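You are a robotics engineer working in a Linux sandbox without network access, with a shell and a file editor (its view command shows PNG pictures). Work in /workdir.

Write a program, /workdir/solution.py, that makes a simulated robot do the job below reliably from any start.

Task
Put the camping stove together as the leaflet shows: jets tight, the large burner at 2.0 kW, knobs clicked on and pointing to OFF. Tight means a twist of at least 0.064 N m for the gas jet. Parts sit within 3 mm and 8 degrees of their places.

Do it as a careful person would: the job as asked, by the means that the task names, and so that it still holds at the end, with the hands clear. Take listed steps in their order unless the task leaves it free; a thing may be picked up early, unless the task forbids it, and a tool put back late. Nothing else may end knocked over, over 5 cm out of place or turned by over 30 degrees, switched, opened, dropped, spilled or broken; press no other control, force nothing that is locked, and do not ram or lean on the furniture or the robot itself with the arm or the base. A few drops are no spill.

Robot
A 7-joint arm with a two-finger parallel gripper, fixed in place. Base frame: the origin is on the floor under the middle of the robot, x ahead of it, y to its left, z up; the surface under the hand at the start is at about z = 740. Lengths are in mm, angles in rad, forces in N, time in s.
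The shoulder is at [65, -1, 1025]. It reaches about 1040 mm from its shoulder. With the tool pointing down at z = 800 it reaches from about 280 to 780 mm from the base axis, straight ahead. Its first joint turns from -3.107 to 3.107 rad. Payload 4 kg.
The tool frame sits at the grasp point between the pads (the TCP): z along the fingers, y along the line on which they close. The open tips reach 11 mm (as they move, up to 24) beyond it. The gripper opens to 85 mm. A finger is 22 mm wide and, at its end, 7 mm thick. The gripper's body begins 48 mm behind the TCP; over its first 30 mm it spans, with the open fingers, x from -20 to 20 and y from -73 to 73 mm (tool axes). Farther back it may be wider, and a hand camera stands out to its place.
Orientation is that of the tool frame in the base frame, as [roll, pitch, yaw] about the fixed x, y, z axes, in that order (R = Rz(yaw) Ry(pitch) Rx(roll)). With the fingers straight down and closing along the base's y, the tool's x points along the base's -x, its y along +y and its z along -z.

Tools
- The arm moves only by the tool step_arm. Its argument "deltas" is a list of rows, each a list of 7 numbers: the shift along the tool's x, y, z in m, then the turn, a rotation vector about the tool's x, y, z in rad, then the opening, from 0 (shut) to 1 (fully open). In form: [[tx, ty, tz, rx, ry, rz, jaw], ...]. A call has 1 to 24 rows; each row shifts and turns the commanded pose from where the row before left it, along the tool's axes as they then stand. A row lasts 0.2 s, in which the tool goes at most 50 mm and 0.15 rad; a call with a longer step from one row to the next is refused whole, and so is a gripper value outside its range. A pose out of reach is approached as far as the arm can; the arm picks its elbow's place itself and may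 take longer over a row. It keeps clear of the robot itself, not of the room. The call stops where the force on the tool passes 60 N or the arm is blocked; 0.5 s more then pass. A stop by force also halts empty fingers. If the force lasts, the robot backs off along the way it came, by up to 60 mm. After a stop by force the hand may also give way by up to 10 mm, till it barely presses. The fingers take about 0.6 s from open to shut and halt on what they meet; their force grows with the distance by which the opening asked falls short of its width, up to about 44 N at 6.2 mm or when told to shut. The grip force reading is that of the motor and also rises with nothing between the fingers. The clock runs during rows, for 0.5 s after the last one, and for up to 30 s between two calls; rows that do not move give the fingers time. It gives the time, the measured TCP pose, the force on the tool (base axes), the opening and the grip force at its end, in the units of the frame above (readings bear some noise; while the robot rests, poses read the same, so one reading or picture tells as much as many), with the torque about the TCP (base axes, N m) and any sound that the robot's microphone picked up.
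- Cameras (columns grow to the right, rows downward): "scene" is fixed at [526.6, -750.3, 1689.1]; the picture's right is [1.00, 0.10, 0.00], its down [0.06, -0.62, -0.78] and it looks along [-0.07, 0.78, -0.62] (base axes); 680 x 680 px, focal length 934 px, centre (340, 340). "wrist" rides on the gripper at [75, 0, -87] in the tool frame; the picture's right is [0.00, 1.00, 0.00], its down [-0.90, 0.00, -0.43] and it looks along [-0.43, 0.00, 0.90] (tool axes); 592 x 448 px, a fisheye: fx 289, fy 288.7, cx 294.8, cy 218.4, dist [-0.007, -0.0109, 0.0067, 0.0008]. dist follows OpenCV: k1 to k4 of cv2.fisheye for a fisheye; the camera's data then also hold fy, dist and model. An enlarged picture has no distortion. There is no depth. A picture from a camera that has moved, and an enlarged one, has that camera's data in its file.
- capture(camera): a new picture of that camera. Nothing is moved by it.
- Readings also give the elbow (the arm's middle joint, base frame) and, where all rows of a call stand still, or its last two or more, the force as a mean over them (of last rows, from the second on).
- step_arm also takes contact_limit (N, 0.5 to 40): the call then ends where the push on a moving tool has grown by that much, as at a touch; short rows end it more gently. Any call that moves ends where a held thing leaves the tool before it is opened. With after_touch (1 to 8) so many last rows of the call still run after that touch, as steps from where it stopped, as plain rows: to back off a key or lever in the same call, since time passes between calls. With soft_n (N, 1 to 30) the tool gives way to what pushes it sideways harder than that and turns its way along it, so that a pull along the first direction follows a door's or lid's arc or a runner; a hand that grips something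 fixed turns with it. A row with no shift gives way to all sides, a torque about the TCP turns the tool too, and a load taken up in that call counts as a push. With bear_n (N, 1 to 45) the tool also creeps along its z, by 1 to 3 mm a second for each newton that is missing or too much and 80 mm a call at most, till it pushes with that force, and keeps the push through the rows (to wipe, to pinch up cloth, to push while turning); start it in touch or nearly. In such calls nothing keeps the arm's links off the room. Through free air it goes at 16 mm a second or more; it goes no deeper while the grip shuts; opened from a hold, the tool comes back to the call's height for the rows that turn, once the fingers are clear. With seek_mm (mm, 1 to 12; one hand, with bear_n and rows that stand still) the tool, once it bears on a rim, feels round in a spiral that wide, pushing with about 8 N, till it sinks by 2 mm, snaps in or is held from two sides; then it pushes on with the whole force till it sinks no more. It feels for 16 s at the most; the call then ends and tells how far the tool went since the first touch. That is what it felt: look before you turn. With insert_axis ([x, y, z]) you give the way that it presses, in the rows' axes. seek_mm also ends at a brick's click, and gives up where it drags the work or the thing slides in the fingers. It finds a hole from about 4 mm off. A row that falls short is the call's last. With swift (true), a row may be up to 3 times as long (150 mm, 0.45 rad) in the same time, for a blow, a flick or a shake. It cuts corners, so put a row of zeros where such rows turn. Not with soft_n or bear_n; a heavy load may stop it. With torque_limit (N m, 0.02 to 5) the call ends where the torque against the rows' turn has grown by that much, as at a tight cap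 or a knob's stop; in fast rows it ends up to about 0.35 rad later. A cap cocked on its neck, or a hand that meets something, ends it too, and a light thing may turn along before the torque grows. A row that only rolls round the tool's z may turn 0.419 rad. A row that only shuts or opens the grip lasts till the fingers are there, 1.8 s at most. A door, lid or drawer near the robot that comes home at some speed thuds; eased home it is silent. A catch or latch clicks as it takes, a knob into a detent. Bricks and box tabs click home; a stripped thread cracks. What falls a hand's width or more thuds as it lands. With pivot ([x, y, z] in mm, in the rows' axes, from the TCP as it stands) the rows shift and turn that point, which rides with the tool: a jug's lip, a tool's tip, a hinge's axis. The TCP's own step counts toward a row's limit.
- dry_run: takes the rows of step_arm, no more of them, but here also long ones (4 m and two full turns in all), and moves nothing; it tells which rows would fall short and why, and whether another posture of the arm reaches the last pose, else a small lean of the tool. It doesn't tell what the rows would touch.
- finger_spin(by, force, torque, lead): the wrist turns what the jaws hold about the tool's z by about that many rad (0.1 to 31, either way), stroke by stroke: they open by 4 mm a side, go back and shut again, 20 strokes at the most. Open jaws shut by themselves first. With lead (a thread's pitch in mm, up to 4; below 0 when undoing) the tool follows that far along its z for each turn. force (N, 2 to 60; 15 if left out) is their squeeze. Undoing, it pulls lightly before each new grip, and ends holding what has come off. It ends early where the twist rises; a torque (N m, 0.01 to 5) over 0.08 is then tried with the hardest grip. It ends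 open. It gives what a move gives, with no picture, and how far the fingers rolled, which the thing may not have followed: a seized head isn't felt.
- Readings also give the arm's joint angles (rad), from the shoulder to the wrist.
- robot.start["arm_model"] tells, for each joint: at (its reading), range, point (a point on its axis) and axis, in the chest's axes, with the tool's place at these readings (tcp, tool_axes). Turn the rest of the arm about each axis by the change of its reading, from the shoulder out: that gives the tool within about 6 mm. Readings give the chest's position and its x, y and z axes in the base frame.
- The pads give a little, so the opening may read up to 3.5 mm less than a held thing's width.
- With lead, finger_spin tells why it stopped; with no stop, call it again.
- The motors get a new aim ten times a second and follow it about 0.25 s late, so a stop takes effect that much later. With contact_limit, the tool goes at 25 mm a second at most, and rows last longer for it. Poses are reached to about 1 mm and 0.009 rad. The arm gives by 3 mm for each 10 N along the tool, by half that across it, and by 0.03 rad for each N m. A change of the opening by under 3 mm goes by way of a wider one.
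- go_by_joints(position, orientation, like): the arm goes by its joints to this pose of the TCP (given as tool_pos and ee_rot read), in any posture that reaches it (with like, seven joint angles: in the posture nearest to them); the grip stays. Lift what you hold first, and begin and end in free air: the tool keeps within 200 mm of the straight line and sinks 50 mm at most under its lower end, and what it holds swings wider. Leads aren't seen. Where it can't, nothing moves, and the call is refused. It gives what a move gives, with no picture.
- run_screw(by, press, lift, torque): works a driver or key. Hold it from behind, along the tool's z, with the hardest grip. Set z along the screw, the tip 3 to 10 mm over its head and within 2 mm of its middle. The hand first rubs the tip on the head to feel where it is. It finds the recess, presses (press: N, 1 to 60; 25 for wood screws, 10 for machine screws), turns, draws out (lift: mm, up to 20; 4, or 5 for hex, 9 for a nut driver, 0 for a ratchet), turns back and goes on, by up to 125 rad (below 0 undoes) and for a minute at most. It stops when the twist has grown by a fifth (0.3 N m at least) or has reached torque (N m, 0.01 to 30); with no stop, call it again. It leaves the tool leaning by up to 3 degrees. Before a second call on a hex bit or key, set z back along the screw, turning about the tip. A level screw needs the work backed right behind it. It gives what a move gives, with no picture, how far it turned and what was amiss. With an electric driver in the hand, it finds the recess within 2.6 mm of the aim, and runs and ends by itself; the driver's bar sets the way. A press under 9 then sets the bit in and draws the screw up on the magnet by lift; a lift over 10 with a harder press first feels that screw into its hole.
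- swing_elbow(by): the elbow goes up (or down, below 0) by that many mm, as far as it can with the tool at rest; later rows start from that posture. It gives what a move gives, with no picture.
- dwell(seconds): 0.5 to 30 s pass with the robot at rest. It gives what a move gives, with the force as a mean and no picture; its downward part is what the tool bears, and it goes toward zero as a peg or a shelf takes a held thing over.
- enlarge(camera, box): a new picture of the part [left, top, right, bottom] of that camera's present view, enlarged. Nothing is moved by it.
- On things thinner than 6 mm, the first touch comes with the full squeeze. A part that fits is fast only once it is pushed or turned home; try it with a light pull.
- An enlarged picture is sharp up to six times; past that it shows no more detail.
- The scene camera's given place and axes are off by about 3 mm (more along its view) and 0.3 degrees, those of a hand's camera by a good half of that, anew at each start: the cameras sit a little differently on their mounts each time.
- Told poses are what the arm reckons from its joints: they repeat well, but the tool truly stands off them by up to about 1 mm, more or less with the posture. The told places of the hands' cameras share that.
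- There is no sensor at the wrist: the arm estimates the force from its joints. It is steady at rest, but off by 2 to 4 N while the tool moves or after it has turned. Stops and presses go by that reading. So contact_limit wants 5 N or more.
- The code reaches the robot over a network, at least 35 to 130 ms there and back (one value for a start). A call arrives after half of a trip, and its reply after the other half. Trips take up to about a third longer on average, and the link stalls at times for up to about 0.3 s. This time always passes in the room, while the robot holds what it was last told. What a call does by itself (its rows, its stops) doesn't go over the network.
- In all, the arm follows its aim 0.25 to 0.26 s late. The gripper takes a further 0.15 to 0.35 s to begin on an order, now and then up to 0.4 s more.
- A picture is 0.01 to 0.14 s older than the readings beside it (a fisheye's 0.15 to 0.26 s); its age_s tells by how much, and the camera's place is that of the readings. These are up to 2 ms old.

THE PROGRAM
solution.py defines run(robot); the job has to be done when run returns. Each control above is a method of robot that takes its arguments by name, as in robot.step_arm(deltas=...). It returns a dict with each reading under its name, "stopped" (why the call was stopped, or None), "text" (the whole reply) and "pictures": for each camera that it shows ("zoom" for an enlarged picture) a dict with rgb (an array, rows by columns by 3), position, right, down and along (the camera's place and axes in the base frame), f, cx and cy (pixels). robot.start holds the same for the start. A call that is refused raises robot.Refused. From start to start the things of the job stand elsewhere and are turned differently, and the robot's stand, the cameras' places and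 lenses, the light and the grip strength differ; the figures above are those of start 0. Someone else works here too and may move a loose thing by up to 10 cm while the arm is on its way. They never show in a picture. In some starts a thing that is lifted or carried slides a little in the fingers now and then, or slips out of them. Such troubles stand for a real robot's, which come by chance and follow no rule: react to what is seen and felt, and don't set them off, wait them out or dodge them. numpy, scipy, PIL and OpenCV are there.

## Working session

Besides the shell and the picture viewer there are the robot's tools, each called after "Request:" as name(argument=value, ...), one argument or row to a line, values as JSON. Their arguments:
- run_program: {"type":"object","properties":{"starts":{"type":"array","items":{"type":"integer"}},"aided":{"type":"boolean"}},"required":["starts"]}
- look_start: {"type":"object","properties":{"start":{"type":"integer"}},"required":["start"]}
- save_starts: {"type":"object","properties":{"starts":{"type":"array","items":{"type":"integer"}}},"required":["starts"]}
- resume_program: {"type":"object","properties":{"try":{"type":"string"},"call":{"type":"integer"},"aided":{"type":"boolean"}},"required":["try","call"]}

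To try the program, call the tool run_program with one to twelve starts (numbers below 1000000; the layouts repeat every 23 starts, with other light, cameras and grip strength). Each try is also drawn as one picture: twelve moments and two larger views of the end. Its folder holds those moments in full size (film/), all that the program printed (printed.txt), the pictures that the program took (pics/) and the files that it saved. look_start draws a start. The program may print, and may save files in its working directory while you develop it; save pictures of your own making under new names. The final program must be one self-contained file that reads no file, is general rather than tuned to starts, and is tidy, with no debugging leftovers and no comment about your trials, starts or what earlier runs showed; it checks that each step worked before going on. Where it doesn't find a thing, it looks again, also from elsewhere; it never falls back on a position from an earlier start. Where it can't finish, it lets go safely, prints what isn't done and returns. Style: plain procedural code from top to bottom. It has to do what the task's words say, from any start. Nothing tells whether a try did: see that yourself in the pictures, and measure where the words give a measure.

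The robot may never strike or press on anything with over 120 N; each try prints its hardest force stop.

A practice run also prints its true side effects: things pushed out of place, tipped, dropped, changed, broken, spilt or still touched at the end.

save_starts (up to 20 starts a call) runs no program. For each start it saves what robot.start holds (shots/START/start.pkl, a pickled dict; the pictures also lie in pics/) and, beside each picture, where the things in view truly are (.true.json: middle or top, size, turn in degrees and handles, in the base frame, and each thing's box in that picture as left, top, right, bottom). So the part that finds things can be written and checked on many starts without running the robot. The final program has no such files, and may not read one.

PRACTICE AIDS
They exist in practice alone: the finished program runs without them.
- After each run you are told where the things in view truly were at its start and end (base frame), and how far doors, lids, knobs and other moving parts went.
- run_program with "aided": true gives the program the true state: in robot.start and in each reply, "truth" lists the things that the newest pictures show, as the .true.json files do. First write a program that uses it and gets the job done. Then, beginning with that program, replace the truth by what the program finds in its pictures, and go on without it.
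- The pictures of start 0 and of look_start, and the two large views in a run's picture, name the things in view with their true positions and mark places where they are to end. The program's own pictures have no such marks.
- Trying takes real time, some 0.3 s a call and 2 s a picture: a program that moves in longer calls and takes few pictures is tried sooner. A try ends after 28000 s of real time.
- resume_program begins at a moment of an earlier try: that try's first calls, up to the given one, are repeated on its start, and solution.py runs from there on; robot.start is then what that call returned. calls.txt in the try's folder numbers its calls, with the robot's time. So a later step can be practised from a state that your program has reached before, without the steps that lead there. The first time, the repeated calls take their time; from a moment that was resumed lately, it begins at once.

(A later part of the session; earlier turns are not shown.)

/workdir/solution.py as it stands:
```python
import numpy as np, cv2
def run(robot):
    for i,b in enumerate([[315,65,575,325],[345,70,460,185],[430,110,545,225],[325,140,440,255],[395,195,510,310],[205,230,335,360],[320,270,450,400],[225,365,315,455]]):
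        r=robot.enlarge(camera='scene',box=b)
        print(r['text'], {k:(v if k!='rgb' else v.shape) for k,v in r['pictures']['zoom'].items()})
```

View /workdir/tmp/a.png

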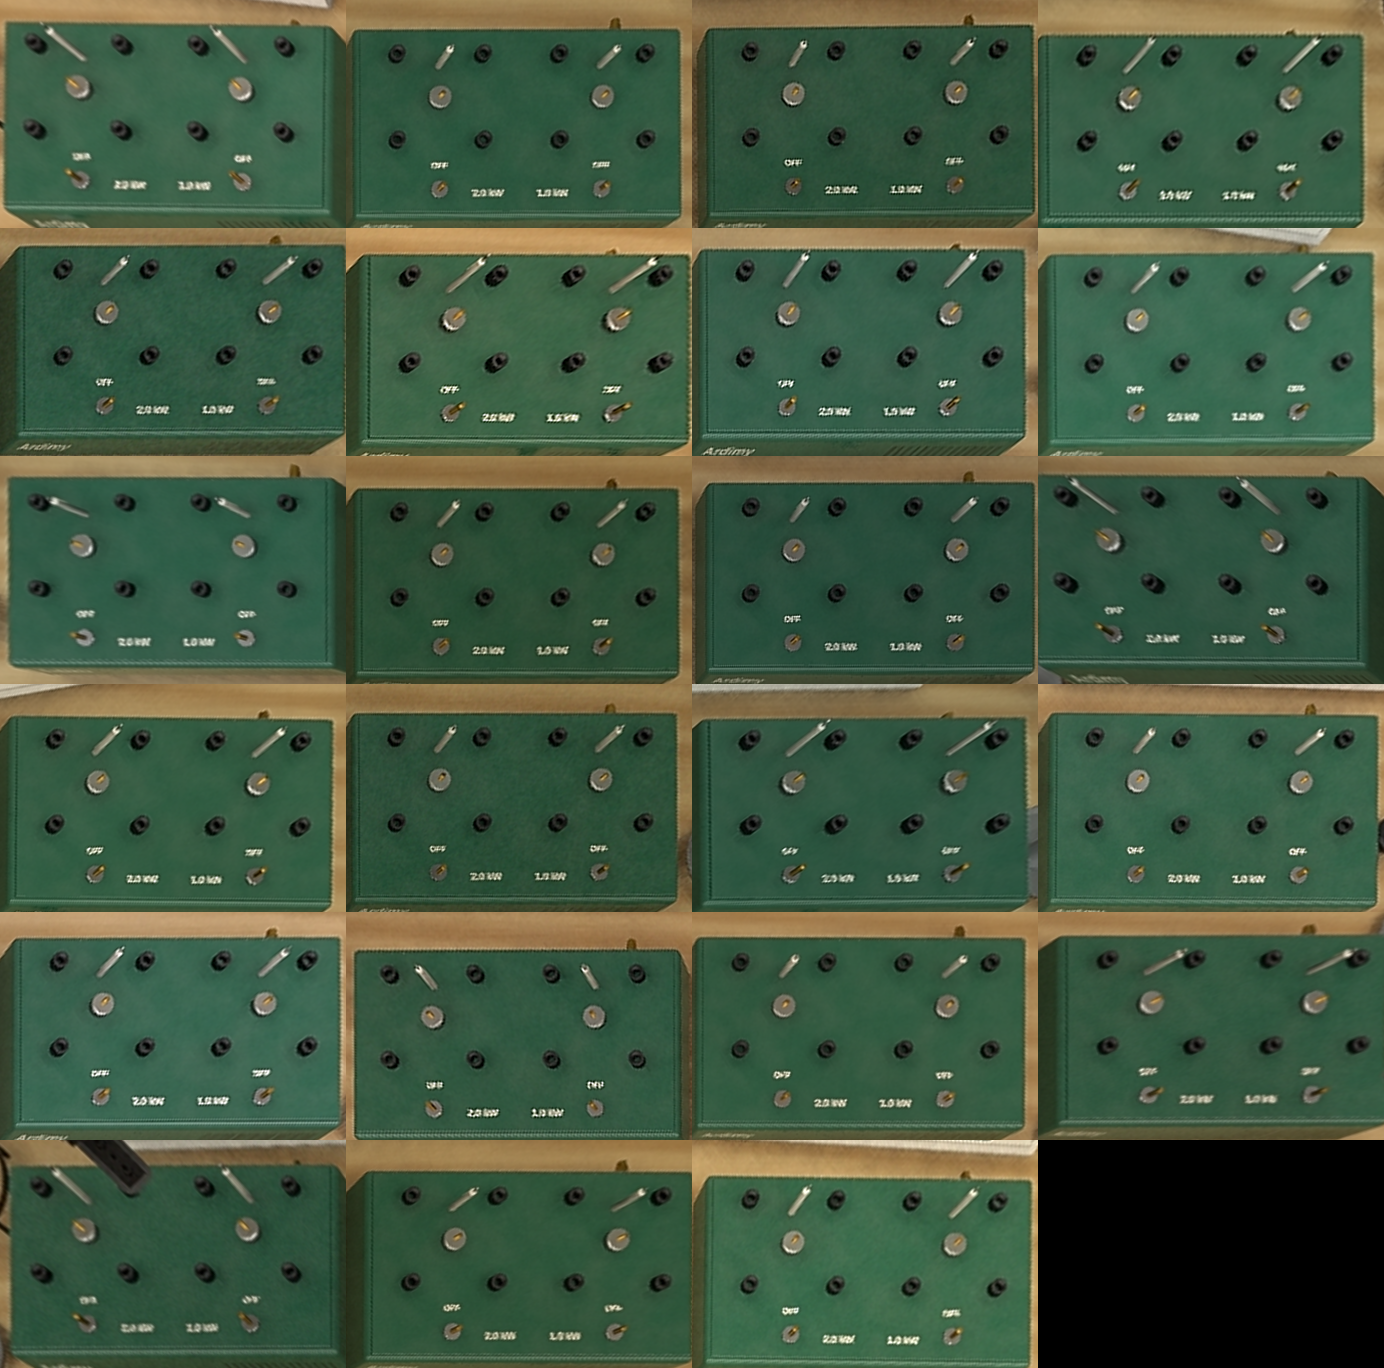

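```bash
cd /workdir; mkdir -p dev; cat > dev/base0.py <<'E'
import numpy as np, cv2, time, pickle
from scipy.spatial.transform import Rotation as Rot
S={}
def note(r):
    if 'tool_pos' in r:
        S['r']=r; S['p']=np.array(r['tool_pos'],float); S['R']=Rot.from_euler('xyz',r['ee_rot']).as_matrix()
    return r
def down(psi,tilt=0):
    c,s=np.cos(psi),np.sin(psi)
    return np.array([[c,s,0],[s,-c,0],[0,0,-1.]])@Rot.from_rotvec([0,tilt,0]).as_matrix()
def psi_now(): return np.arctan2(S['R'][1,0],S['R'][0,0])
def wrap(a): return (a+np.pi)%(2*np.pi)-np.pi
def az(p): return np.arctan2(p[1],p[0]-60)
def rows_to(poses,jaw):
    p,R=S['p'],S['R'];rows=[]
    for q,Q in poses:
        rows.append([*(R.T@(q-p)/1000),*Rot.from_matrix(R.T@Q).as_rotvec(),jaw]);p,R=q,Q
    return [[float(x) for x in r] for r in rows]
def move(robot,p,psi,tilt=0,jaw=None,step=45,**kw):
    if jaw is not None: S['jaw']=jaw
    p=np.array(p,float);p0=S['p'];a0=psi_now()
    j7=S['r']['joint angles'][6]
    rel0=j7+wrap(a0-az(p0)-j7)
    turn=wrap(psi-az(p))+az(p)-az(p0)-rel0
    E=Rot.from_matrix(down(a0,tilt).T@S['R']).as_rotvec()
    n=int(max(1,np.ceil(np.linalg.norm(p-p0)/step),np.ceil((abs(turn)+np.linalg.norm(E))/0.14)))
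    poses=[(p0+(p-p0)*t,down(a0+turn*t,tilt)@Rot.from_rotvec(E*(1-t)).as_matrix()) for t in np.arange(1,n+1)/n]
    rows=rows_to(poses,S['jaw'])
    for i in range(0,n,24):
        r=note(robot.step_arm(deltas=rows[i:i+24],**kw))
        if r['stopped']: print('STOP',r['stopped']);break
    return r
def show(tag,r=None):
    r=r or S['r']
    print(tag,'t',r['clock'],r['tool_pos'],r['ee_rot'],'F',r['wrist_force'],'T',r['ft_torque'],'o',r['opening'],r['gripper_force'],'j',r['joint angles'],r['stopped'])
def proj(c,P):
    d=np.asarray(P,float)-c['position'];x,y,z=d@c['right'],d@c['down'],d@c['along']
    if c.get('model')=='fisheye':
        r=np.hypot(x,y)+1e-9;t=np.arctan2(r,z);k=c['dist']
        td=t*(1+k[0]*t**2+k[1]*t**4+k[2]*t**6+k[3]*t**8)
        return np.stack([c['cx']+c['f']*td*x/r,c['cy']+c['fy']*td*y/r],-1)
    return np.stack([c['cx']+c['f']*x/z,c['cy']+c.get('fy',c['f'])*y/z],-1)
def init(robot):
    note(robot.start);S['jaw']=1.0
    c=robot.start['pictures']['wrist'];R=S['R']
    S['cam']=dict(c,position=R.T@(c['position']-S['p']),right=R.T@c['right'],down=R.T@c['down'],along=R.T@c['along'])
    S['log']=[]
def zoom(robot,P,rad,tag=''):
    c=S['cam'];Q=S['R'].T@(np.array(P)-S['p']);u,v=proj(c,Q)
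    h=max(38,c['f']*rad/np.linalg.norm(Q-c['position']));w=h*592/448
    r=robot.enlarge(camera='wrist',box=[max(0,u-w),max(0,v-h),min(592,u+w),min(448,v+h)])
    z=r['pictures']['zoom'];S['log'].append(dict(z,tag=tag,p=S['p'],R=S['R']))
    return r
E
cat dev/base0.py - > solution.py <<'E'
def run(robot):
    init(robot)
    T=robot.start['truth']
    print(T if isinstance(T,dict) else T[:2])
    T=T['things'] if isinstance(T,dict) else T
    st=T[0]['centre']
    t=time.time();r=move(robot,[st[0],st[1],1000],2.35);print(r['text'],r.keys(),list(r['pictures']),time.time()-t)
    t=time.time();r=robot.capture(camera='wrist');print(r['text'],r.keys(),time.time()-t)
    t=time.time();r=zoom(robot,st,100,'stove');print(r['text'],{k:(v if k!='rgb' else v.shape) for k,v in r['pictures']['zoom'].items()},time.time()-t)
    for k in range(2):
        r=note(robot.step_arm(deltas=[[0,0,0,0,0,0,1]]));show('still')
    seen=set()
    for o in T[1:]:
        if o['name'] in seen or 'leaf' in o['name']: continue
        seen.add(o['name'])
        c=np.array(o['centre']);psi=az(c)+1.5
        move(robot,[*S['p'][:2],900],psi_now())
        move(robot,[c[0],c[1],900],psi)
        tgt=[c[0],c[1],o['foot_top_z'][1]+30+o['size'][0]*0.3]
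        move(robot,tgt,psi);print(tgt,wrap(psi));show(o['name'])
        zoom(robot,c,o['size'][0]*.65,o['name'])
    move(robot,[*S['p'][:2],900],psi_now())
    for j in (0.75,0.5,0.25,0):
        move(robot,S['p'],psi_now(),jaw=j);show('jaw%s'%j)
        r=note(robot.step_arm(deltas=[[0,0,0,0,0,0,j]]*2));show('still')
        robot.capture(camera='wrist')
    pickle.dump(S['log'],open('log.pkl','wb'))
E
```

```text
(no output)
```

Request:
run_program(
  starts=[0],
  aided=true,
)

```text
start 0: the program ran to its end; ended at 69 s after 54 calls; force stops 0; side effects: none; picture: runs/005_start0/film.png
truly, at the start (base frame, mm): stove body middle [390.0, 450.0, 786.0], turned -44.0 degrees; drip tray middle [74.0, 555.0, 749.0], turned -12.0 degrees; mixing tube middle [-86.0, 620.0, 753.0], turned -157.0 degrees; large burner crown middle [543.0, 12.0, 748.0], turned 48.0 degrees; large burner cap middle [-45.0, 757.0, 748.0], turned -75.0 degrees; pan support middle [210.0, 681.0, 775.0], turned -25.0 degrees; drip tray middle [468.0, 161.0, 749.0], turned -137.0 degrees; mixing tube middle [172.0, 443.0, 753.0], turned -9.0 degrees; small burner crown middle [76.0, 731.0, 748.0], turned 161.0 degrees; small burner cap middle [735.0, 132.0, 748.0], turned -120.0 degrees; pan support middle [690.0, 292.0, 775.0], turned -118.0 degrees; gas jet middle [281.0, 285.0, 747.0], turned -87.0 degrees; control knob middle [197.0, 369.0, 750.0], turned 116.0 degrees; gas jet middle [310.0, 227.0, 747.0], turned -103.0 degrees; control knob middle [350.0, 262.0, 750.0], turned -118.0 degrees
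truly, at the end (base frame, mm): stove body middle [390.0, 450.0, 786.0], turned -44.0 degrees; drip tray middle [74.0, 555.0, 749.0], turned -12.0 degrees; mixing tube middle [-86.0, 620.0, 753.0], turned -157.0 degrees; large burner crown middle [543.0, 12.0, 748.0], turned 48.0 degrees; large burner cap middle [-45.0, 757.0, 748.0], turned -75.0 degrees; pan support middle [210.0, 681.0, 775.0], turned -25.0 degrees; drip tray middle [468.0, 161.0, 749.0], turned -137.0 degrees; mixing tube middle [172.0, 443.0, 753.0], turned -9.0 degrees; small burner crown middle [76.0, 731.0, 748.0], turned 161.0 degrees; small burner cap middle [735.0, 132.0, 748.0], turned -120.0 degrees; pan support middle [690.0, 292.0, 775.0], turned -118.0 degrees; gas jet middle [281.0, 285.0, 747.0], turned -87.0 degrees; control knob middle [197.0, 369.0, 750.0], turned 116.0 degrees; gas jet middle [310.0, 227.0, 747.0], turned -103.0 degrees; control knob middle [350.0, 262.0, 750.0], turned -118.0 degrees
(210.0), np.float64(681.0), 879.9] 2.853993920983812
pan support t 33.7 [210.6, 680.8, 880.4] [-3.14, 0.009, 2.848] F [0.5, -0.8, 0.2] T [0.17, 0.14, 0.05] o 85.2 0.4 j [1.37, 1.145, 0.08, 0.452, -0.066, 1.548, 1.511] None
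[np.float64(76.0), np.float64(731.0), 797.7] 3.0489119962100686
small burner crown t 37.7 [75.9, 730.6, 799.0] [3.14, 0.002, 3.052] F [0.3, -1.5, 0.6] T [0.18, -0.04, 0.16] o 85.2 0.0 j [1.55, 1.438, 0.103, 0.04, -0.101, 1.662, 1.506] None
[np.float64(735.0), np.float64(132.0), 798.6] 1.6931184259660723
small burner cap t 48.4 [734.6, 131.5, 798.4] [-3.14, -0.002, 1.689] F [-1.2, -1.8, -1.6] T [0.36, 0.0, 0.0] o 85.2 0.1 j [0.353, 1.185, 0.572, 0.703, -0.543, 1.354, 1.703] None
[np.float64(281.0), np.float64(285.0), 788.2] 2.411212300877528
gas jet t 53.9 [281.4, 285.4, 788.5] [-3.14, 0.004, 2.407] F [-0.1, -0.5, -0.5] T [0.1, 0.02, 0.13] o 85.2 0.1 j [1.162, 0.576, 0.344, 2.136, -0.393, 0.492, 1.887] None
[np.float64(197.0), np.float64(369.0), 800.2] 2.715296533946754
control knob t 57.7 [196.7, 368.6, 799.9] [-3.14, 0.002, 2.714] F [0.0, -1.8, 0.7] T [0.29, 0.03, 0.11] o 85.2 0.1 j [1.422, 0.585, 0.291, 2.023, -0.293, 0.574, 1.787] None
jaw0.75 t 60.4 [197.1, 368.4, 900.2] [3.14, 0.0, 2.714] F [0.7, 0.0, 0.2] T [0.05, 0.07, -0.05] o 64.0 0.0 j [1.487, 0.386, 0.368, 1.918, -0.18, 0.867, 1.688] None
still t 61.4 [197.1, 368.4, 900.2] [3.14, 0.0, 2.714] F [0.7, -0.2, -0.1] T [0.1, 0.04, -0.07] o 64.0 0.2 j [1.487, 0.386, 0.368, 1.918, -0.18, 0.867, 1.688] None
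jaw0.5 t 62.7 [197.2, 368.4, 900.1] [-3.138, -0.009, 2.714] F [0.7, -0.7, -0.4] T [0.23, 0.15, 0.01] o 42.0 0.1 j [1.477, 0.389, 0.365, 1.915, -0.188, 0.873, 1.698] None
still t 63.7 [197.2, 368.4, 900.2] [-3.138, -0.009, 2.714] F [0.6, -0.5, -0.4] T [0.19, 0.12, 0.01] o 42.0 0.1 j [1.477, 0.389, 0.365, 1.915, -0.188, 0.873, 1.698] None
jaw0.25 t 65.1 [197.2, 368.4, 900.3] [3.14, 0.0, 2.714] F [0.0, -0.7, -0.9] T [0.24, -0.01, 0.07] o 21.2 0.0 j [1.487, 0.386, 0.368, 1.918, -0.18, 0.867, 1.688] None
still t 66.1 [197.2, 368.4, 900.2] [3.14, 0.0, 2.714] F [0.1, -0.7, -0.9] T [0.26, -0.01, 0.08] o 21.2 0.0 j [1.487, 0.386, 0.368, 1.918, -0.18, 0.867, 1.688] None
jaw0 t 67.5 [197.2, 368.4, 900.2] [3.14, 0.0, 2.714] F [-0.2, -0.8, -1.1] T [0.26, -0.09, 0.08] o 0.0 33.3 j [1.487, 0.386, 0.368, 1.918, -0.18, 0.867, 1.688] None
still t 68.4 [197.2, 368.4, 900.2] [3.14, 0.0, 2.714] F [0.1, -0.7, -0.9] T [0.25, -0.06, 0.08] o 0.0 32.7 j [1.487, 0.386, 0.368, 1.918, -0.18, 0.867, 1.688] None
```

```bash
cd /workdir; ls runs/005_start0 runs/005_start0/pics | tr '\n' ' '; head -c 4200 runs/005_start0/printed.txt; head -8 runs/005_start0/calls.txt | cut -c1-200; cat > dev/mont.py <<'E'
import sys,cv2,numpy as np
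def mont(ims,cols,out,w=None):
    if w: ims=[cv2.resize(a,(w,int(a.shape[0]*w/a.shape[1])),interpolation=cv2.INTER_AREA) for a in ims]
    H=max(a.shape[0] for a in ims);W=max(a.shape[1] for a in ims)
    rows=(len(ims)+cols-1)//cols;M=np.zeros((rows*H,cols*W,3),np.uint8)
    for i,a in enumerate(ims): M[i//cols*H:i//cols*H+a.shape[0],i%cols*W:i%cols*W+a.shape[1]]=a
    cv2.imwrite(out,M)
if __name__=='__main__':
    ims=[]
    for f in sys.argv[3:]:
        a=cv2.imread(f);cv2.putText(a,f.split('/')[-1][:-4],(5,20),0,.7,(0,0,255),2);ims.append(a)
    mont(ims,int(sys.argv[1]),'/workdir/tmp/a.png',int(sys.argv[2]))
E
python3 dev/mont.py 3 592 runs/005_start0/pics/*zoom.png $(ls runs/005_start0/pics/*wrist.png | tail -2)
```

```text
runs/005_start0: calls.txt film film.png log.pkl pics printed.txt solution.py  runs/005_start0/pics: 000_scene.json 000_scene.png 000_wrist.json 000_wrist.png 002_wrist.json 002_wrist.png 003_zoom.json 003_zoom.png 010_zoom.json 010_zoom.png 015_zoom.json 015_zoom.png 020_zoom.json 020_zoom.png 025_zoom.json 025_zoom.png 030_zoom.json 030_zoom.png 034_zoom.json 034_zoom.png 040_zoom.json 040_zoom.png 045_zoom.json 045_zoom.png 050_zoom.json 050_zoom.png 054_wrist.json 054_wrist.png 058_wrist.json 058_wrist.png 061_wrist.json 061_wrist.png 064_wrist.json 064_wrist.png [{'name': 'stove body', 'centre': [390.0, 450.0, 786.0], 'size': [360.0, 232.0, 92.0], 'yaw': -44.0, 'tilt': 0, 'foot_top_z': [740.0, 832.0]}, {'name': 'drip tray', 'centre': [74.0, 555.0, 749.0], 'size': [108.0, 108.0, 18.0], 'yaw': -12.0, 'tilt': 0, 'foot_top_z': [740.0, 758.0]}]
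clock: 1.8
tool_pos: [389.9, 450.1, 999.5]
ee_rot: [-3.138, -0.005, 2.346]
wrist_force: [1.4, -0.4, -0.4]
ft_torque: [0.16, 0.15, 0.04]
opening: 85.2
gripper_force: 0.1
joint angles: [1.0, 0.632, 0.134, 1.115, -0.087, 1.401, 1.47]
elbow: [199.1, 206.9, 1363.9]
joints allow a turn about the tool's z of: [5.061, -1.745]
chest position: [-0.1, -0.0, 1024.8]
chest axes: [[1.0, -0.0001, 0.0001], [0.0001, 1.0, 0.0], [-0.0001, 0.0, 1.0]] dict_keys(['stopped', 'text', 'clock', 'tool_pos', 'ee_rot', 'wrist_force', 'ft_torque', 'opening', 'gripper_force', 'joint angles', 'elbow', "joints allow a turn about the tool's z of", 'chest position', 'chest axes', 'truth', 'pictures']) [] 1.556929588317871
taken dict_keys(['stopped', 'text', 'taken', 'truth', 'pictures']) 1.8637709617614746
2.01 times; it has an f, cx and cy of its own {'position': array([ 339.3,  503.3, 1086.2]), 'right': array([ 0.7131,  0.701 , -0.0009]), 'down': array([ 0.6342, -0.6445,  0.4271]), 'along': array([ 0.2988, -0.305 , -0.9042]), 'f': 582.2, 'cx': 295.6, 'cy': 439.4, 'age_s': 0.207, 'rgb': (592, 592, 3)} 1.568554401397705
still t 2.7 [389.9, 449.6, 999.4] [3.141, -0.003, 2.349] F [1.4, -0.8, 0.0] T [0.17, 0.16, 0.21] o 85.2 0.1 j [1.002, 0.628, 0.134, 1.122, -0.084, 1.395, 1.471] None
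still t 3.5 [389.9, 449.6, 999.5] [3.141, -0.003, 2.349] F [1.5, -1.0, 0.1] T [0.18, 0.18, 0.19] o 85.2 0.0 j [1.002, 0.628, 0.134, 1.122, -0.084, 1.395, 1.471] None
[np.float64(74.0), np.float64(555.0), 820.4] 3.045576449898964
drip tray t 7.8 [73.9, 555.2, 819.9] [3.142, 0.0, 3.044] F [-0.6, -0.9, 0.0] T [0.19, -0.11, 0.13] o 85.2 0.0 j [1.51, 0.806, -0.061, 1.403, 0.054, 0.934, 1.459] None
[np.float64(-86.0), np.float64(620.0), 802.9] -2.9811185217488028
mixing tube t 13.1 [-85.8, 619.9, 803.3] [-3.14, 0.005, -2.979] F [0.4, -1.1, 0.3] T [0.24, 0.0, 0.14] o 85.2 0.0 j [1.759, 1.009, -0.103, 1.019, 0.101, 1.121, 1.445] None
[np.float64(543.0), np.float64(12.0), 801.6] 1.5248396105040891
large burner crown t 20.1 [542.9, 13.1, 801.0] [3.138, 0.003, 1.525] F [-0.7, -1.7, -2.4] T [0.32, 0.03, 0.16] o 85.2 0.2 j [0.291, 0.73, 0.412, 1.721, -0.387, 0.77, 1.833] None
[np.float64(-45.0), np.float64(757.0), 802.8] -3.074562961765367
large burner cap t 29.7 [-16.7, 715.2, 883.5] [3.129, -0.002, 3.124] F [0.0, -1.8, 0.4] T [0.31, -0.08, 0.15] o 85.2 0.1 j [1.677, 1.328, 0.098, 0.026, -0.098, 1.777, 1.45] None
[np.float64(210.0), np.float64(681.0), 879.9] 2.853993920983812
pan support t 33.7 [210.6, 680.8, 880.4] [-3.14, 0.009, 2.848] F [0.5, -0.8, 0.2] T [0.17, 0.14, 0.05] o 85.2 0.4 j [1.37, 1.145, 0.08, 0.452, -0.066, 1.548, 1.511] None
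[np.float64(76.0), np.float64(731.0), 797.7] 3.0489119962100686
small burner crown t 37.7 [75.9, 730.6, 799.0] [3.14, 0.002, 3.052] F [0.3, -1.5, 0.6] T [0.18, -0.04, 0.16] o 85.2 0.0 j [1.55, 1.438, 0.103, 0.04, -0.101, 1.662, 1.506] None
[np.float64(735.0), np.float64(132.0), 798.6] 1.6931184259660723
small burner cap t 48.4 [734.6, 131.5, 798.4] [-3.14, -0.002, 1.689] F [-1.2, -1.8, -1.6] T [0.36, 0.0, 0.0] o 85.2 0.1 j [0.353, 1.185, 0.572, 0.703, -0.543, 1.354, 1.703] None
[np.float64(281.0), np.float64(285.0), 788.2] 2.411212300877528
gas jet t 53.9 [281.4, 285.4, 788.5] [-3.14, 0.004, 2.407] F [-0.1, -0.5, -0.5] T [0.1, 0.02, 0.13] o 85.2 0.1 j [1.162, 0.576, 0.344, 2.136, -0.393, 0.492, 1.887] None
[np.float64(197.0), np.float64(369.0), 800.2] 2.715296533946754
control knob t 57.7 [196.7, 368.6, 799.9] [-3.14, 0.002, 2.714] F [0.0, -1.8, 0.7] T [0.29, 0.03, 0.11] o 85.2 0.1 j [1.422, 0.585, 0.291, 2.023, -0.293, 0.574, 1.787] None
jaw0.75 t 60.4 [197.1, 368.4, 900.2] [3.14, 0.0, 2.714] F [0.7, 0.0, 0.2] T [0.05, 0.07, -0.05] o 64.0 0.0 j [1.487, 0.386, 0.368, 1.918, -0.18, 0.867, 1.688] None
still t 61.4 [197.1, 368.4, 900.2] [3.14, 0.0, 2.714] F [0.7, -0.2, -0.1] T [0.1, 0.04, -0.07] o 64.0 0.2 j [1.487, 0.386, 0.368, 1.918, -0.18, 0.867, 1.688] None
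jaw0.5 t 62.7 [1 1.8 s step_arm
2 1.9 s capture
3 1.9 s enlarge
4 2.7 s step_arm
5 3.5 s step_arm
6 4.7 s step_arm
7 6.8 s step_arm
8 7.8 s step_arm
```

View /workdir/tmp/a.png

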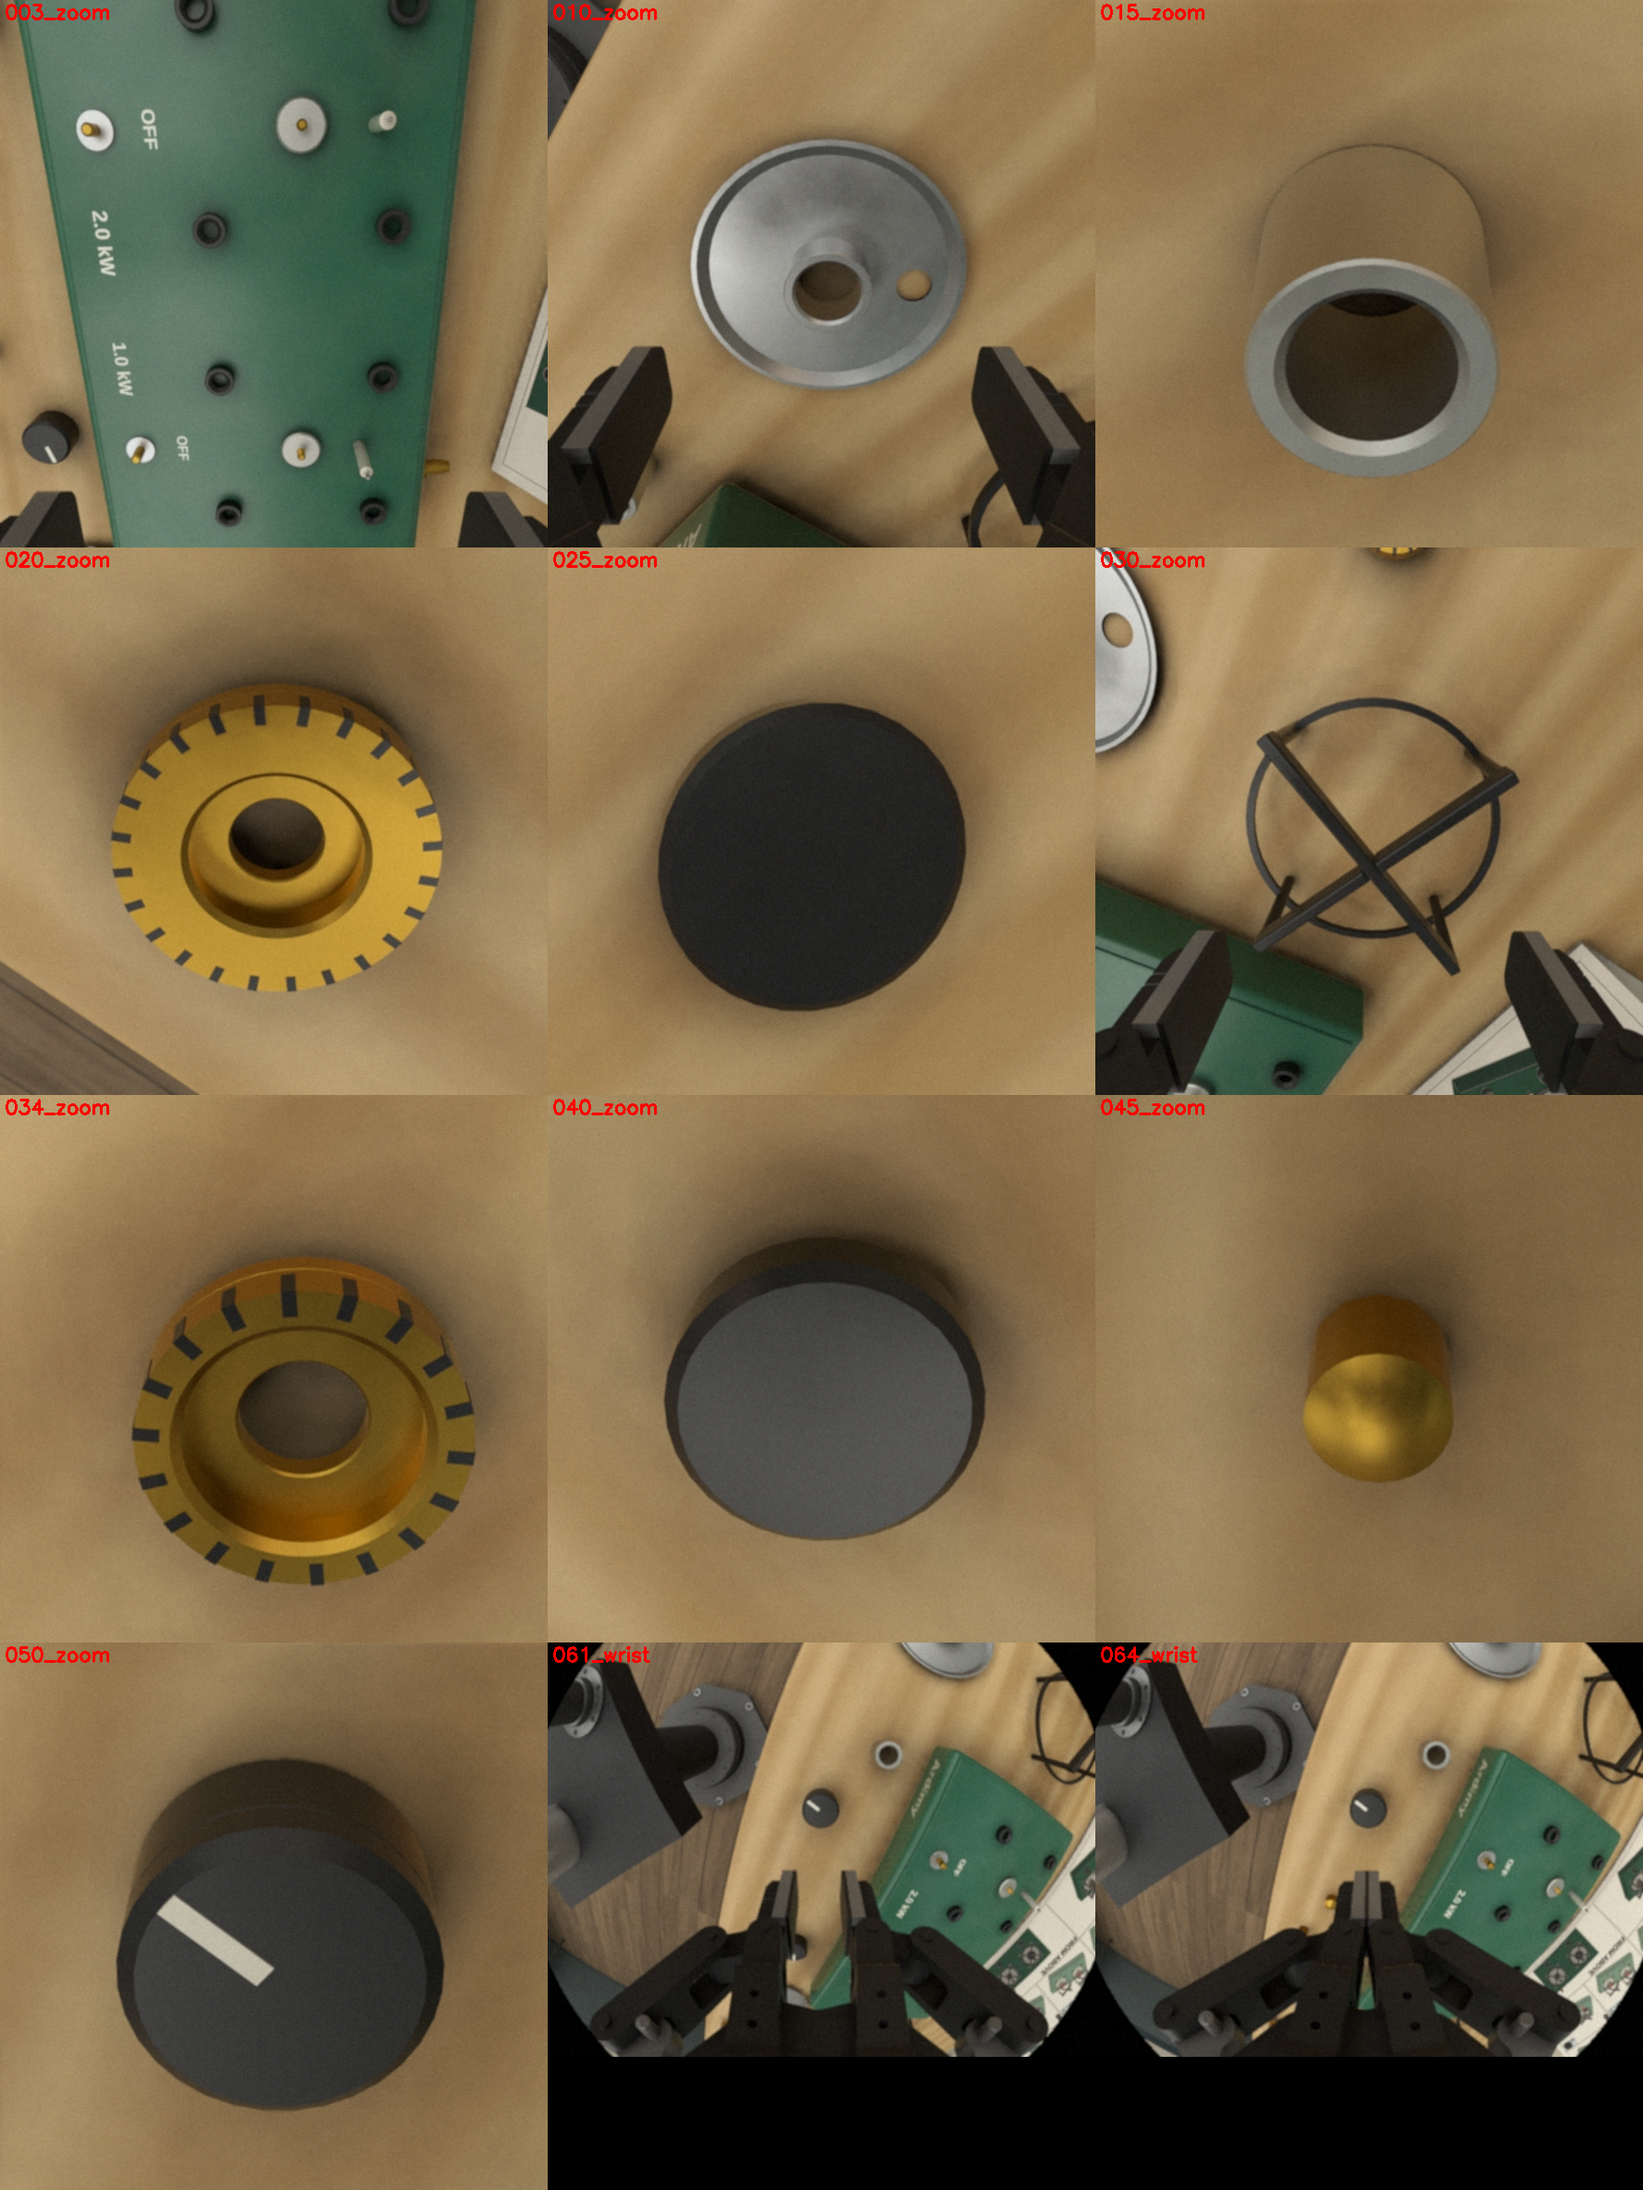

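```bash
cd /workdir; sed -i 's|;w=h\*592/448|;w=h|' dev/base0.py; cat dev/base0.py - > solution.py <<'E'
def run(robot):
    init(robot)
    T=robot.start['truth']
    st=np.array(T[0]['centre']);a=np.radians(T[0]['yaw'])
    W=lambda x,y,z: np.array([st[0]+x*np.cos(a)-y*np.sin(a),st[1]+x*np.sin(a)+y*np.cos(a),z])
    still=lambda n=1: note(robot.step_arm(deltas=[[0,0,0,0,0,0,S['jaw']]]*n))
    b=W(-90,19,790)
    move(robot,W(0,0,950),a+np.pi);zoom(robot,W(0,0,790),190,'all')
    move(robot,W(0,0,950),a);zoom(robot,W(0,0,790),190,'all')
    for d in (-2.4,-1.2,0,1.2,2.4):
        move(robot,W(-90,19,880),az(b)+d);still();show('b');zoom(robot,b,75,'burner');zoom(robot,W(-90,30,795),30,'stud')
    b=W(-90,-83,790)
    for d in (2,0,-2):
        move(robot,W(-90,-83,835),az(b)+d);still();show('k');zoom(robot,b,15,'spindle')
    move(robot,W(0,-50,900),a)
    still()
    def err(tag):
        print(tag,np.round(R0.T@(S['p']-p0),2),np.round(1000*Rot.from_matrix(R0.T@S['R']).as_rotvec()),S['r']['wrist_force'])
    p0,R0=S['p'],S['R']
    for row in [[1e-3,0,0,0,0,0]]*3+[[-3e-4,0,0,0,0,0]]*4+[[0,3e-4,0,0,0,0]]*3+[[0,0,1e-2,0,0,0]]*2+[[0,0,-1e-2,0,0,0]]*2+[[0,0,0,.003,0,0]]*3+[[0,0,0,0,-.005,0]]*3:
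        note(robot.step_arm(deltas=[row+[1]]));err(row);still();err('      still')
    for j in (1,.66,.4,.27,.165,0):
        S['jaw']=j;still(2);show('jaw');zoom(robot,S['p']+S['R']@[0,0,10],max(20,j*43+15),'jaw%s'%j)
    pickle.dump(S['log'],open('log.pkl','wb'))
    print(' '*2500)
E
```

```text
(no output)
```

Request:
run_program(
  starts=[0],
  aided=true,
)

```text
start 0: the program ran to its end; ended at 76 s after 87 calls; force stops 0; side effects: none; picture: runs/006_start0/film.png
truly, at the start (base frame, mm): stove body middle [390.0, 450.0, 786.0], turned -44.0 degrees; drip tray middle [74.0, 555.0, 749.0], turned -12.0 degrees; mixing tube middle [-86.0, 620.0, 753.0], turned -157.0 degrees; large burner crown middle [543.0, 12.0, 748.0], turned 48.0 degrees; large burner cap middle [-45.0, 757.0, 748.0], turned -75.0 degrees; pan support middle [210.0, 681.0, 775.0], turned -25.0 degrees; drip tray middle [468.0, 161.0, 749.0], turned -137.0 degrees; mixing tube middle [172.0, 443.0, 753.0], turned -9.0 degrees; small burner crown middle [76.0, 731.0, 748.0], turned 161.0 degrees; small burner cap middle [735.0, 132.0, 748.0], turned -120.0 degrees; pan support middle [690.0, 292.0, 775.0], turned -118.0 degrees; gas jet middle [281.0, 285.0, 747.0], turned -87.0 degrees; control knob middle [197.0, 369.0, 750.0], turned 116.0 degrees; gas jet middle [310.0, 227.0, 747.0], turned -103.0 degrees; control knob middle [350.0, 262.0, 750.0], turned -118.0 degrees
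truly, at the end (base frame, mm): stove body middle [390.0, 450.0, 786.0], turned -44.0 degrees; drip tray middle [74.0, 555.0, 749.0], turned -12.0 degrees; mixing tube middle [-86.0, 620.0, 753.0], turned -157.0 degrees; large burner crown middle [543.0, 12.0, 748.0], turned 48.0 degrees; large burner cap middle [-45.0, 757.0, 748.0], turned -75.0 degrees; pan support middle [210.0, 681.0, 775.0], turned -25.0 degrees; drip tray middle [468.0, 161.0, 749.0], turned -137.0 degrees; mixing tube middle [172.0, 443.0, 753.0], turned -9.0 degrees; small burner crown middle [76.0, 731.0, 748.0], turned 161.0 degrees; small burner cap middle [735.0, 132.0, 748.0], turned -120.0 degrees; pan support middle [690.0, 292.0, 775.0], turned -118.0 degrees; gas jet middle [281.0, 285.0, 747.0], turned -87.0 degrees; control knob middle [197.0, 369.0, 750.0], turned 116.0 degrees; gas jet middle [310.0, 227.0, 747.0], turned -103.0 degrees; control knob middle [350.0, 262.0, 750.0], turned -118.0 degrees; leaflet middle [538.0, 689.0, 873.0], turned -51.0 degrees
```

```bash
cd /workdir; d=$(ls -d runs/* | tail -1); cut -c1-130 $d/printed.txt; python3 dev/mont.py 4 450 $(ls $d/pics/*zoom.png | sed -n '1p;3p;4p;6p;8p;13p;14p;15p;16p;18p;20p;21p')
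```

```text
b t 10.8 [338.6, 526.0, 880.3] [3.14, -0.005, -1.319] F [-0.8, -1.3, -2.5] T [0.22, -0.09, -0.08] o 85.2 0.0 j [1.497, 0.956, 0.94
b t 14.1 [338.6, 526.1, 880.5] [-3.14, 0.001, -0.117] F [-2.4, -0.4, -2.2] T [0.09, -0.32, 0.0] o 85.2 0.0 j [1.398, 0.88, 0.684, 
b t 17.4 [338.8, 525.7, 879.4] [-3.142, -0.004, 1.087] F [-0.8, -0.3, -2.7] T [0.11, 0.01, -0.04] o 85.2 0.0 j [1.285, 0.834, 0.42
b t 20.7 [338.0, 526.6, 880.2] [-3.136, -0.003, 2.281] F [0.6, -1.1, -1.9] T [0.23, 0.16, 0.11] o 85.2 0.1 j [1.141, 0.817, 0.127,
b t 24.0 [338.6, 526.4, 880.6] [3.14, 0.005, -2.795] F [1.3, -2.0, 1.0] T [0.21, 0.19, 0.08] o 85.2 0.0 j [1.0, 0.822, -0.169, 1.1
k t 26.1 [267.7, 452.4, 835.4] [-3.14, 0.0, 3.14] F [1.3, -1.9, -0.1] T [0.32, 0.13, 0.05] o 85.2 0.1 j [1.093, 0.679, -0.072, 1.6
k t 30.5 [268.1, 452.8, 835.4] [-3.138, 0.0, 1.138] F [-2.3, 0.8, -2.1] T [0.02, -0.28, -0.06] o 85.2 0.1 j [1.421, 0.703, 0.459, 
k t 34.9 [267.8, 452.7, 835.3] [3.141, -0.003, -0.857] F [-3.5, -1.5, -1.6] T [0.25, -0.4, -0.04] o 85.2 0.1 j [1.7, 0.855, 0.974,
[0.001, 0, 0, 0, 0, 0] [0.77 0.65 0.2 ] [0. 0. 0.] [-1.7, -1.2, -1.0]
      still [0.7  0.72 0.1 ] [0. 0. 0.] [-1.7, -1.2, -1.2]
[0.001, 0, 0, 0, 0, 0] [ 1.56 -0.12 -0.2 ] [0. 0. 0.] [-1.6, -1.6, -0.6]
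      still [ 1.49 -0.05 -0.2 ] [0. 0. 0.] [-1.5, -1.7, -0.6]
[0.001, 0, 0, 0, 0, 0] [ 3.18  0.26 -0.1 ] [0. 0. 0.] [-1.5, -0.9, -1.5]
      still [3.18 0.26 0.1 ] [0. 0. 0.] [-1.3, -1.2, -1.6]
[-0.0003, 0, 0, 0, 0, 0] [3.18 0.26 0.1 ] [0. 0. 0.] [-1.3, -1.2, -1.4]
      still [3.18 0.26 0.  ] [0. 0. 0.] [-1.4, -1.2, -1.3]
[-0.0003, 0, 0, 0, 0, 0] [ 1.62  0.38 -0.1 ] [0. 0. 0.] [-1.0, -2.0, -1.5]
      still [ 1.76  0.38 -0.1 ] [0. 0. 0.] [-1.2, -1.9, -1.3]
[-0.0003, 0, 0, 0, 0, 0] [ 1.76  0.38 -0.1 ] [0. 0. 0.] [-1.2, -1.9, -1.3]
      still [ 1.76  0.38 -0.1 ] [0. 0. 0.] [-1.2, -1.9, -1.4]
[-0.0003, 0, 0, 0, 0, 0] [ 1.76  0.38 -0.1 ] [0. 0. 0.] [-1.2, -1.9, -1.5]
      still [ 1.76  0.38 -0.1 ] [0. 0. 0.] [-1.1, -1.8, -1.4]
[0, 0.0003, 0, 0, 0, 0] [ 1.76  0.38 -0.1 ] [0. 0. 0.] [-1.1, -2.1, -1.3]
      still [ 1.76  0.38 -0.1 ] [0. 0. 0.] [-1.3, -1.8, -1.3]
[0, 0.0003, 0, 0, 0, 0] [ 1.76  0.38 -0.1 ] [0. 0. 0.] [-1.2, -1.8, -1.3]
      still [ 1.76  0.38 -0.1 ] [0. 0. 0.] [-1.2, -1.8, -1.3]
[0, 0.0003, 0, 0, 0, 0] [ 0.9   1.22 -0.01] [0. 0. 0.] [-1.4, -1.4, -1.7]
      still [ 0.97  1.15 -0.11] [0. 0. 0.] [-1.3, -1.6, -1.8]
[0, 0, 0.01, 0, 0, 0] [ 1.51  1.5  10.09] [-0.  0.  1.] [-1.5, -1.4, -2.6]
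      still [ 1.51  1.5  10.09] [0. 0. 0.] [-1.7, -1.7, -2.7]
[0, 0, 0.01, 0, 0, 0] [ 1.85  1.22 20.4 ] [-2. -0. -0.] [-2.2, -1.1, -3.1]
      still [ 1.71  1.36 20.09] [ 1. -0.  0.] [-2.3, -1.3, -3.3]
[0, 0, -0.01, 0, 0, 0] [1.29 1.99 9.89] [ 1. -0.  0.] [-2.6, -1.8, -2.3]
      still [ 1.51  1.93 10.39] [ 1. -0.  0.] [-2.5, -1.9, -2.0]
[0, 0, -0.01, 0, 0, 0] [ 1.74  1.65 -0.41] [ 1. -0.  0.] [-2.1, -1.7, -1.6]
      still [ 1.88  1.66 -0.01] [ 1. -0.  0.] [-1.7, -1.8, -1.3]
[0, 0, 0, 0.003, 0, 0] [ 1.88  1.66 -0.01] [ 1. -0.  0.] [-1.6, -1.8, -1.2]
      still [ 1.88  1.66 -0.01] [ 1. -0.  0.] [-1.6, -1.7, -1.4]
[0, 0, 0, 0.003, 0, 0] [ 1.88  1.66 -0.01] [ 1. -0.  0.] [-1.7, -1.9, -1.5]
      still [ 1.88  1.66 -0.01] [ 1. -0.  0.] [-1.8, -1.9, -1.6]
[0, 0, 0, 0.003, 0, 0] [ 1.88  1.66 -0.01] [ 1. -0.  0.] [-1.8, -1.9, -1.7]
      still [ 1.88  1.66 -0.01] [ 1. -0.  0.] [-1.8, -1.8, -1.6]
[0, 0, 0, 0, -0.005, 0] [ 1.04  1.08 -0.11] [ 5. -6.  0.] [-1.9, -1.8, -1.8]
      still [ 0.97  1.14 -0.31] [ 5. -7.  0.] [-1.9, -1.8, -2.1]
[0, 0, 0, 0, -0.005, 0] [ 0.97  1.15 -0.21] [ 5. -7.  0.] [-2.0, -1.7, -2.2]
      still [ 0.97  1.15 -0.21] [ 5. -7.  0.] [-1.9, -1.8, -2.1]
[0, 0, 0, 0, -0.005, 0] [ 1.47  1.08 -0.1 ] [  4. -19.  -1.] [-2.3, -1.6, -2.7]
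      still [ 1.68  1.01 -0.2 ] [  4. -19.  -1.] [-2.5, -1.5, -2.8]
jaw t 68.7 [355.8, 411.9, 900.0] [-3.131, 0.017, -0.769] F [-2.4, -1.4, -2.7] T [0.32, -0.33, 0.05] o 85.2 0.0 j [1.499, 0.757, 0.
jaw t 70.3 [355.8, 411.9, 900.0] [-3.131, 0.017, -0.769] F [-2.3, -1.5, -2.9] T [0.32, -0.32, 0.02] o 56.0 0.0 j [1.499, 0.757, 0.
jaw t 71.8 [355.8, 411.9, 900.0] [-3.131, 0.017, -0.769] F [-2.3, -1.5, -3.0] T [0.31, -0.35, 0.01] o 34.5 0.1 j [1.499, 0.757, 0.
jaw t 73.2 [355.8, 411.9, 900.0] [-3.131, 0.017, -0.769] F [-2.3, -1.5, -2.8] T [0.29, -0.33, 0.01] o 23.1 0.0 j [1.499, 0.757, 0.
jaw t 74.5 [355.8, 411.9, 900.0] [-3.131, 0.017, -0.769] F [-2.4, -1.4, -2.8] T [0.3, -0.34, 0.03] o 14.4 0.0 j [1.499, 0.757, 0.9
jaw t 75.9 [355.8, 411.9, 900.0] [-3.131, 0.017, -0.769] F [-2.4, -1.3, -2.6] T [0.27, -0.33, 0.01] o 0.0 32.7 j [1.499, 0.757, 0.
                                                                                                                                  
```

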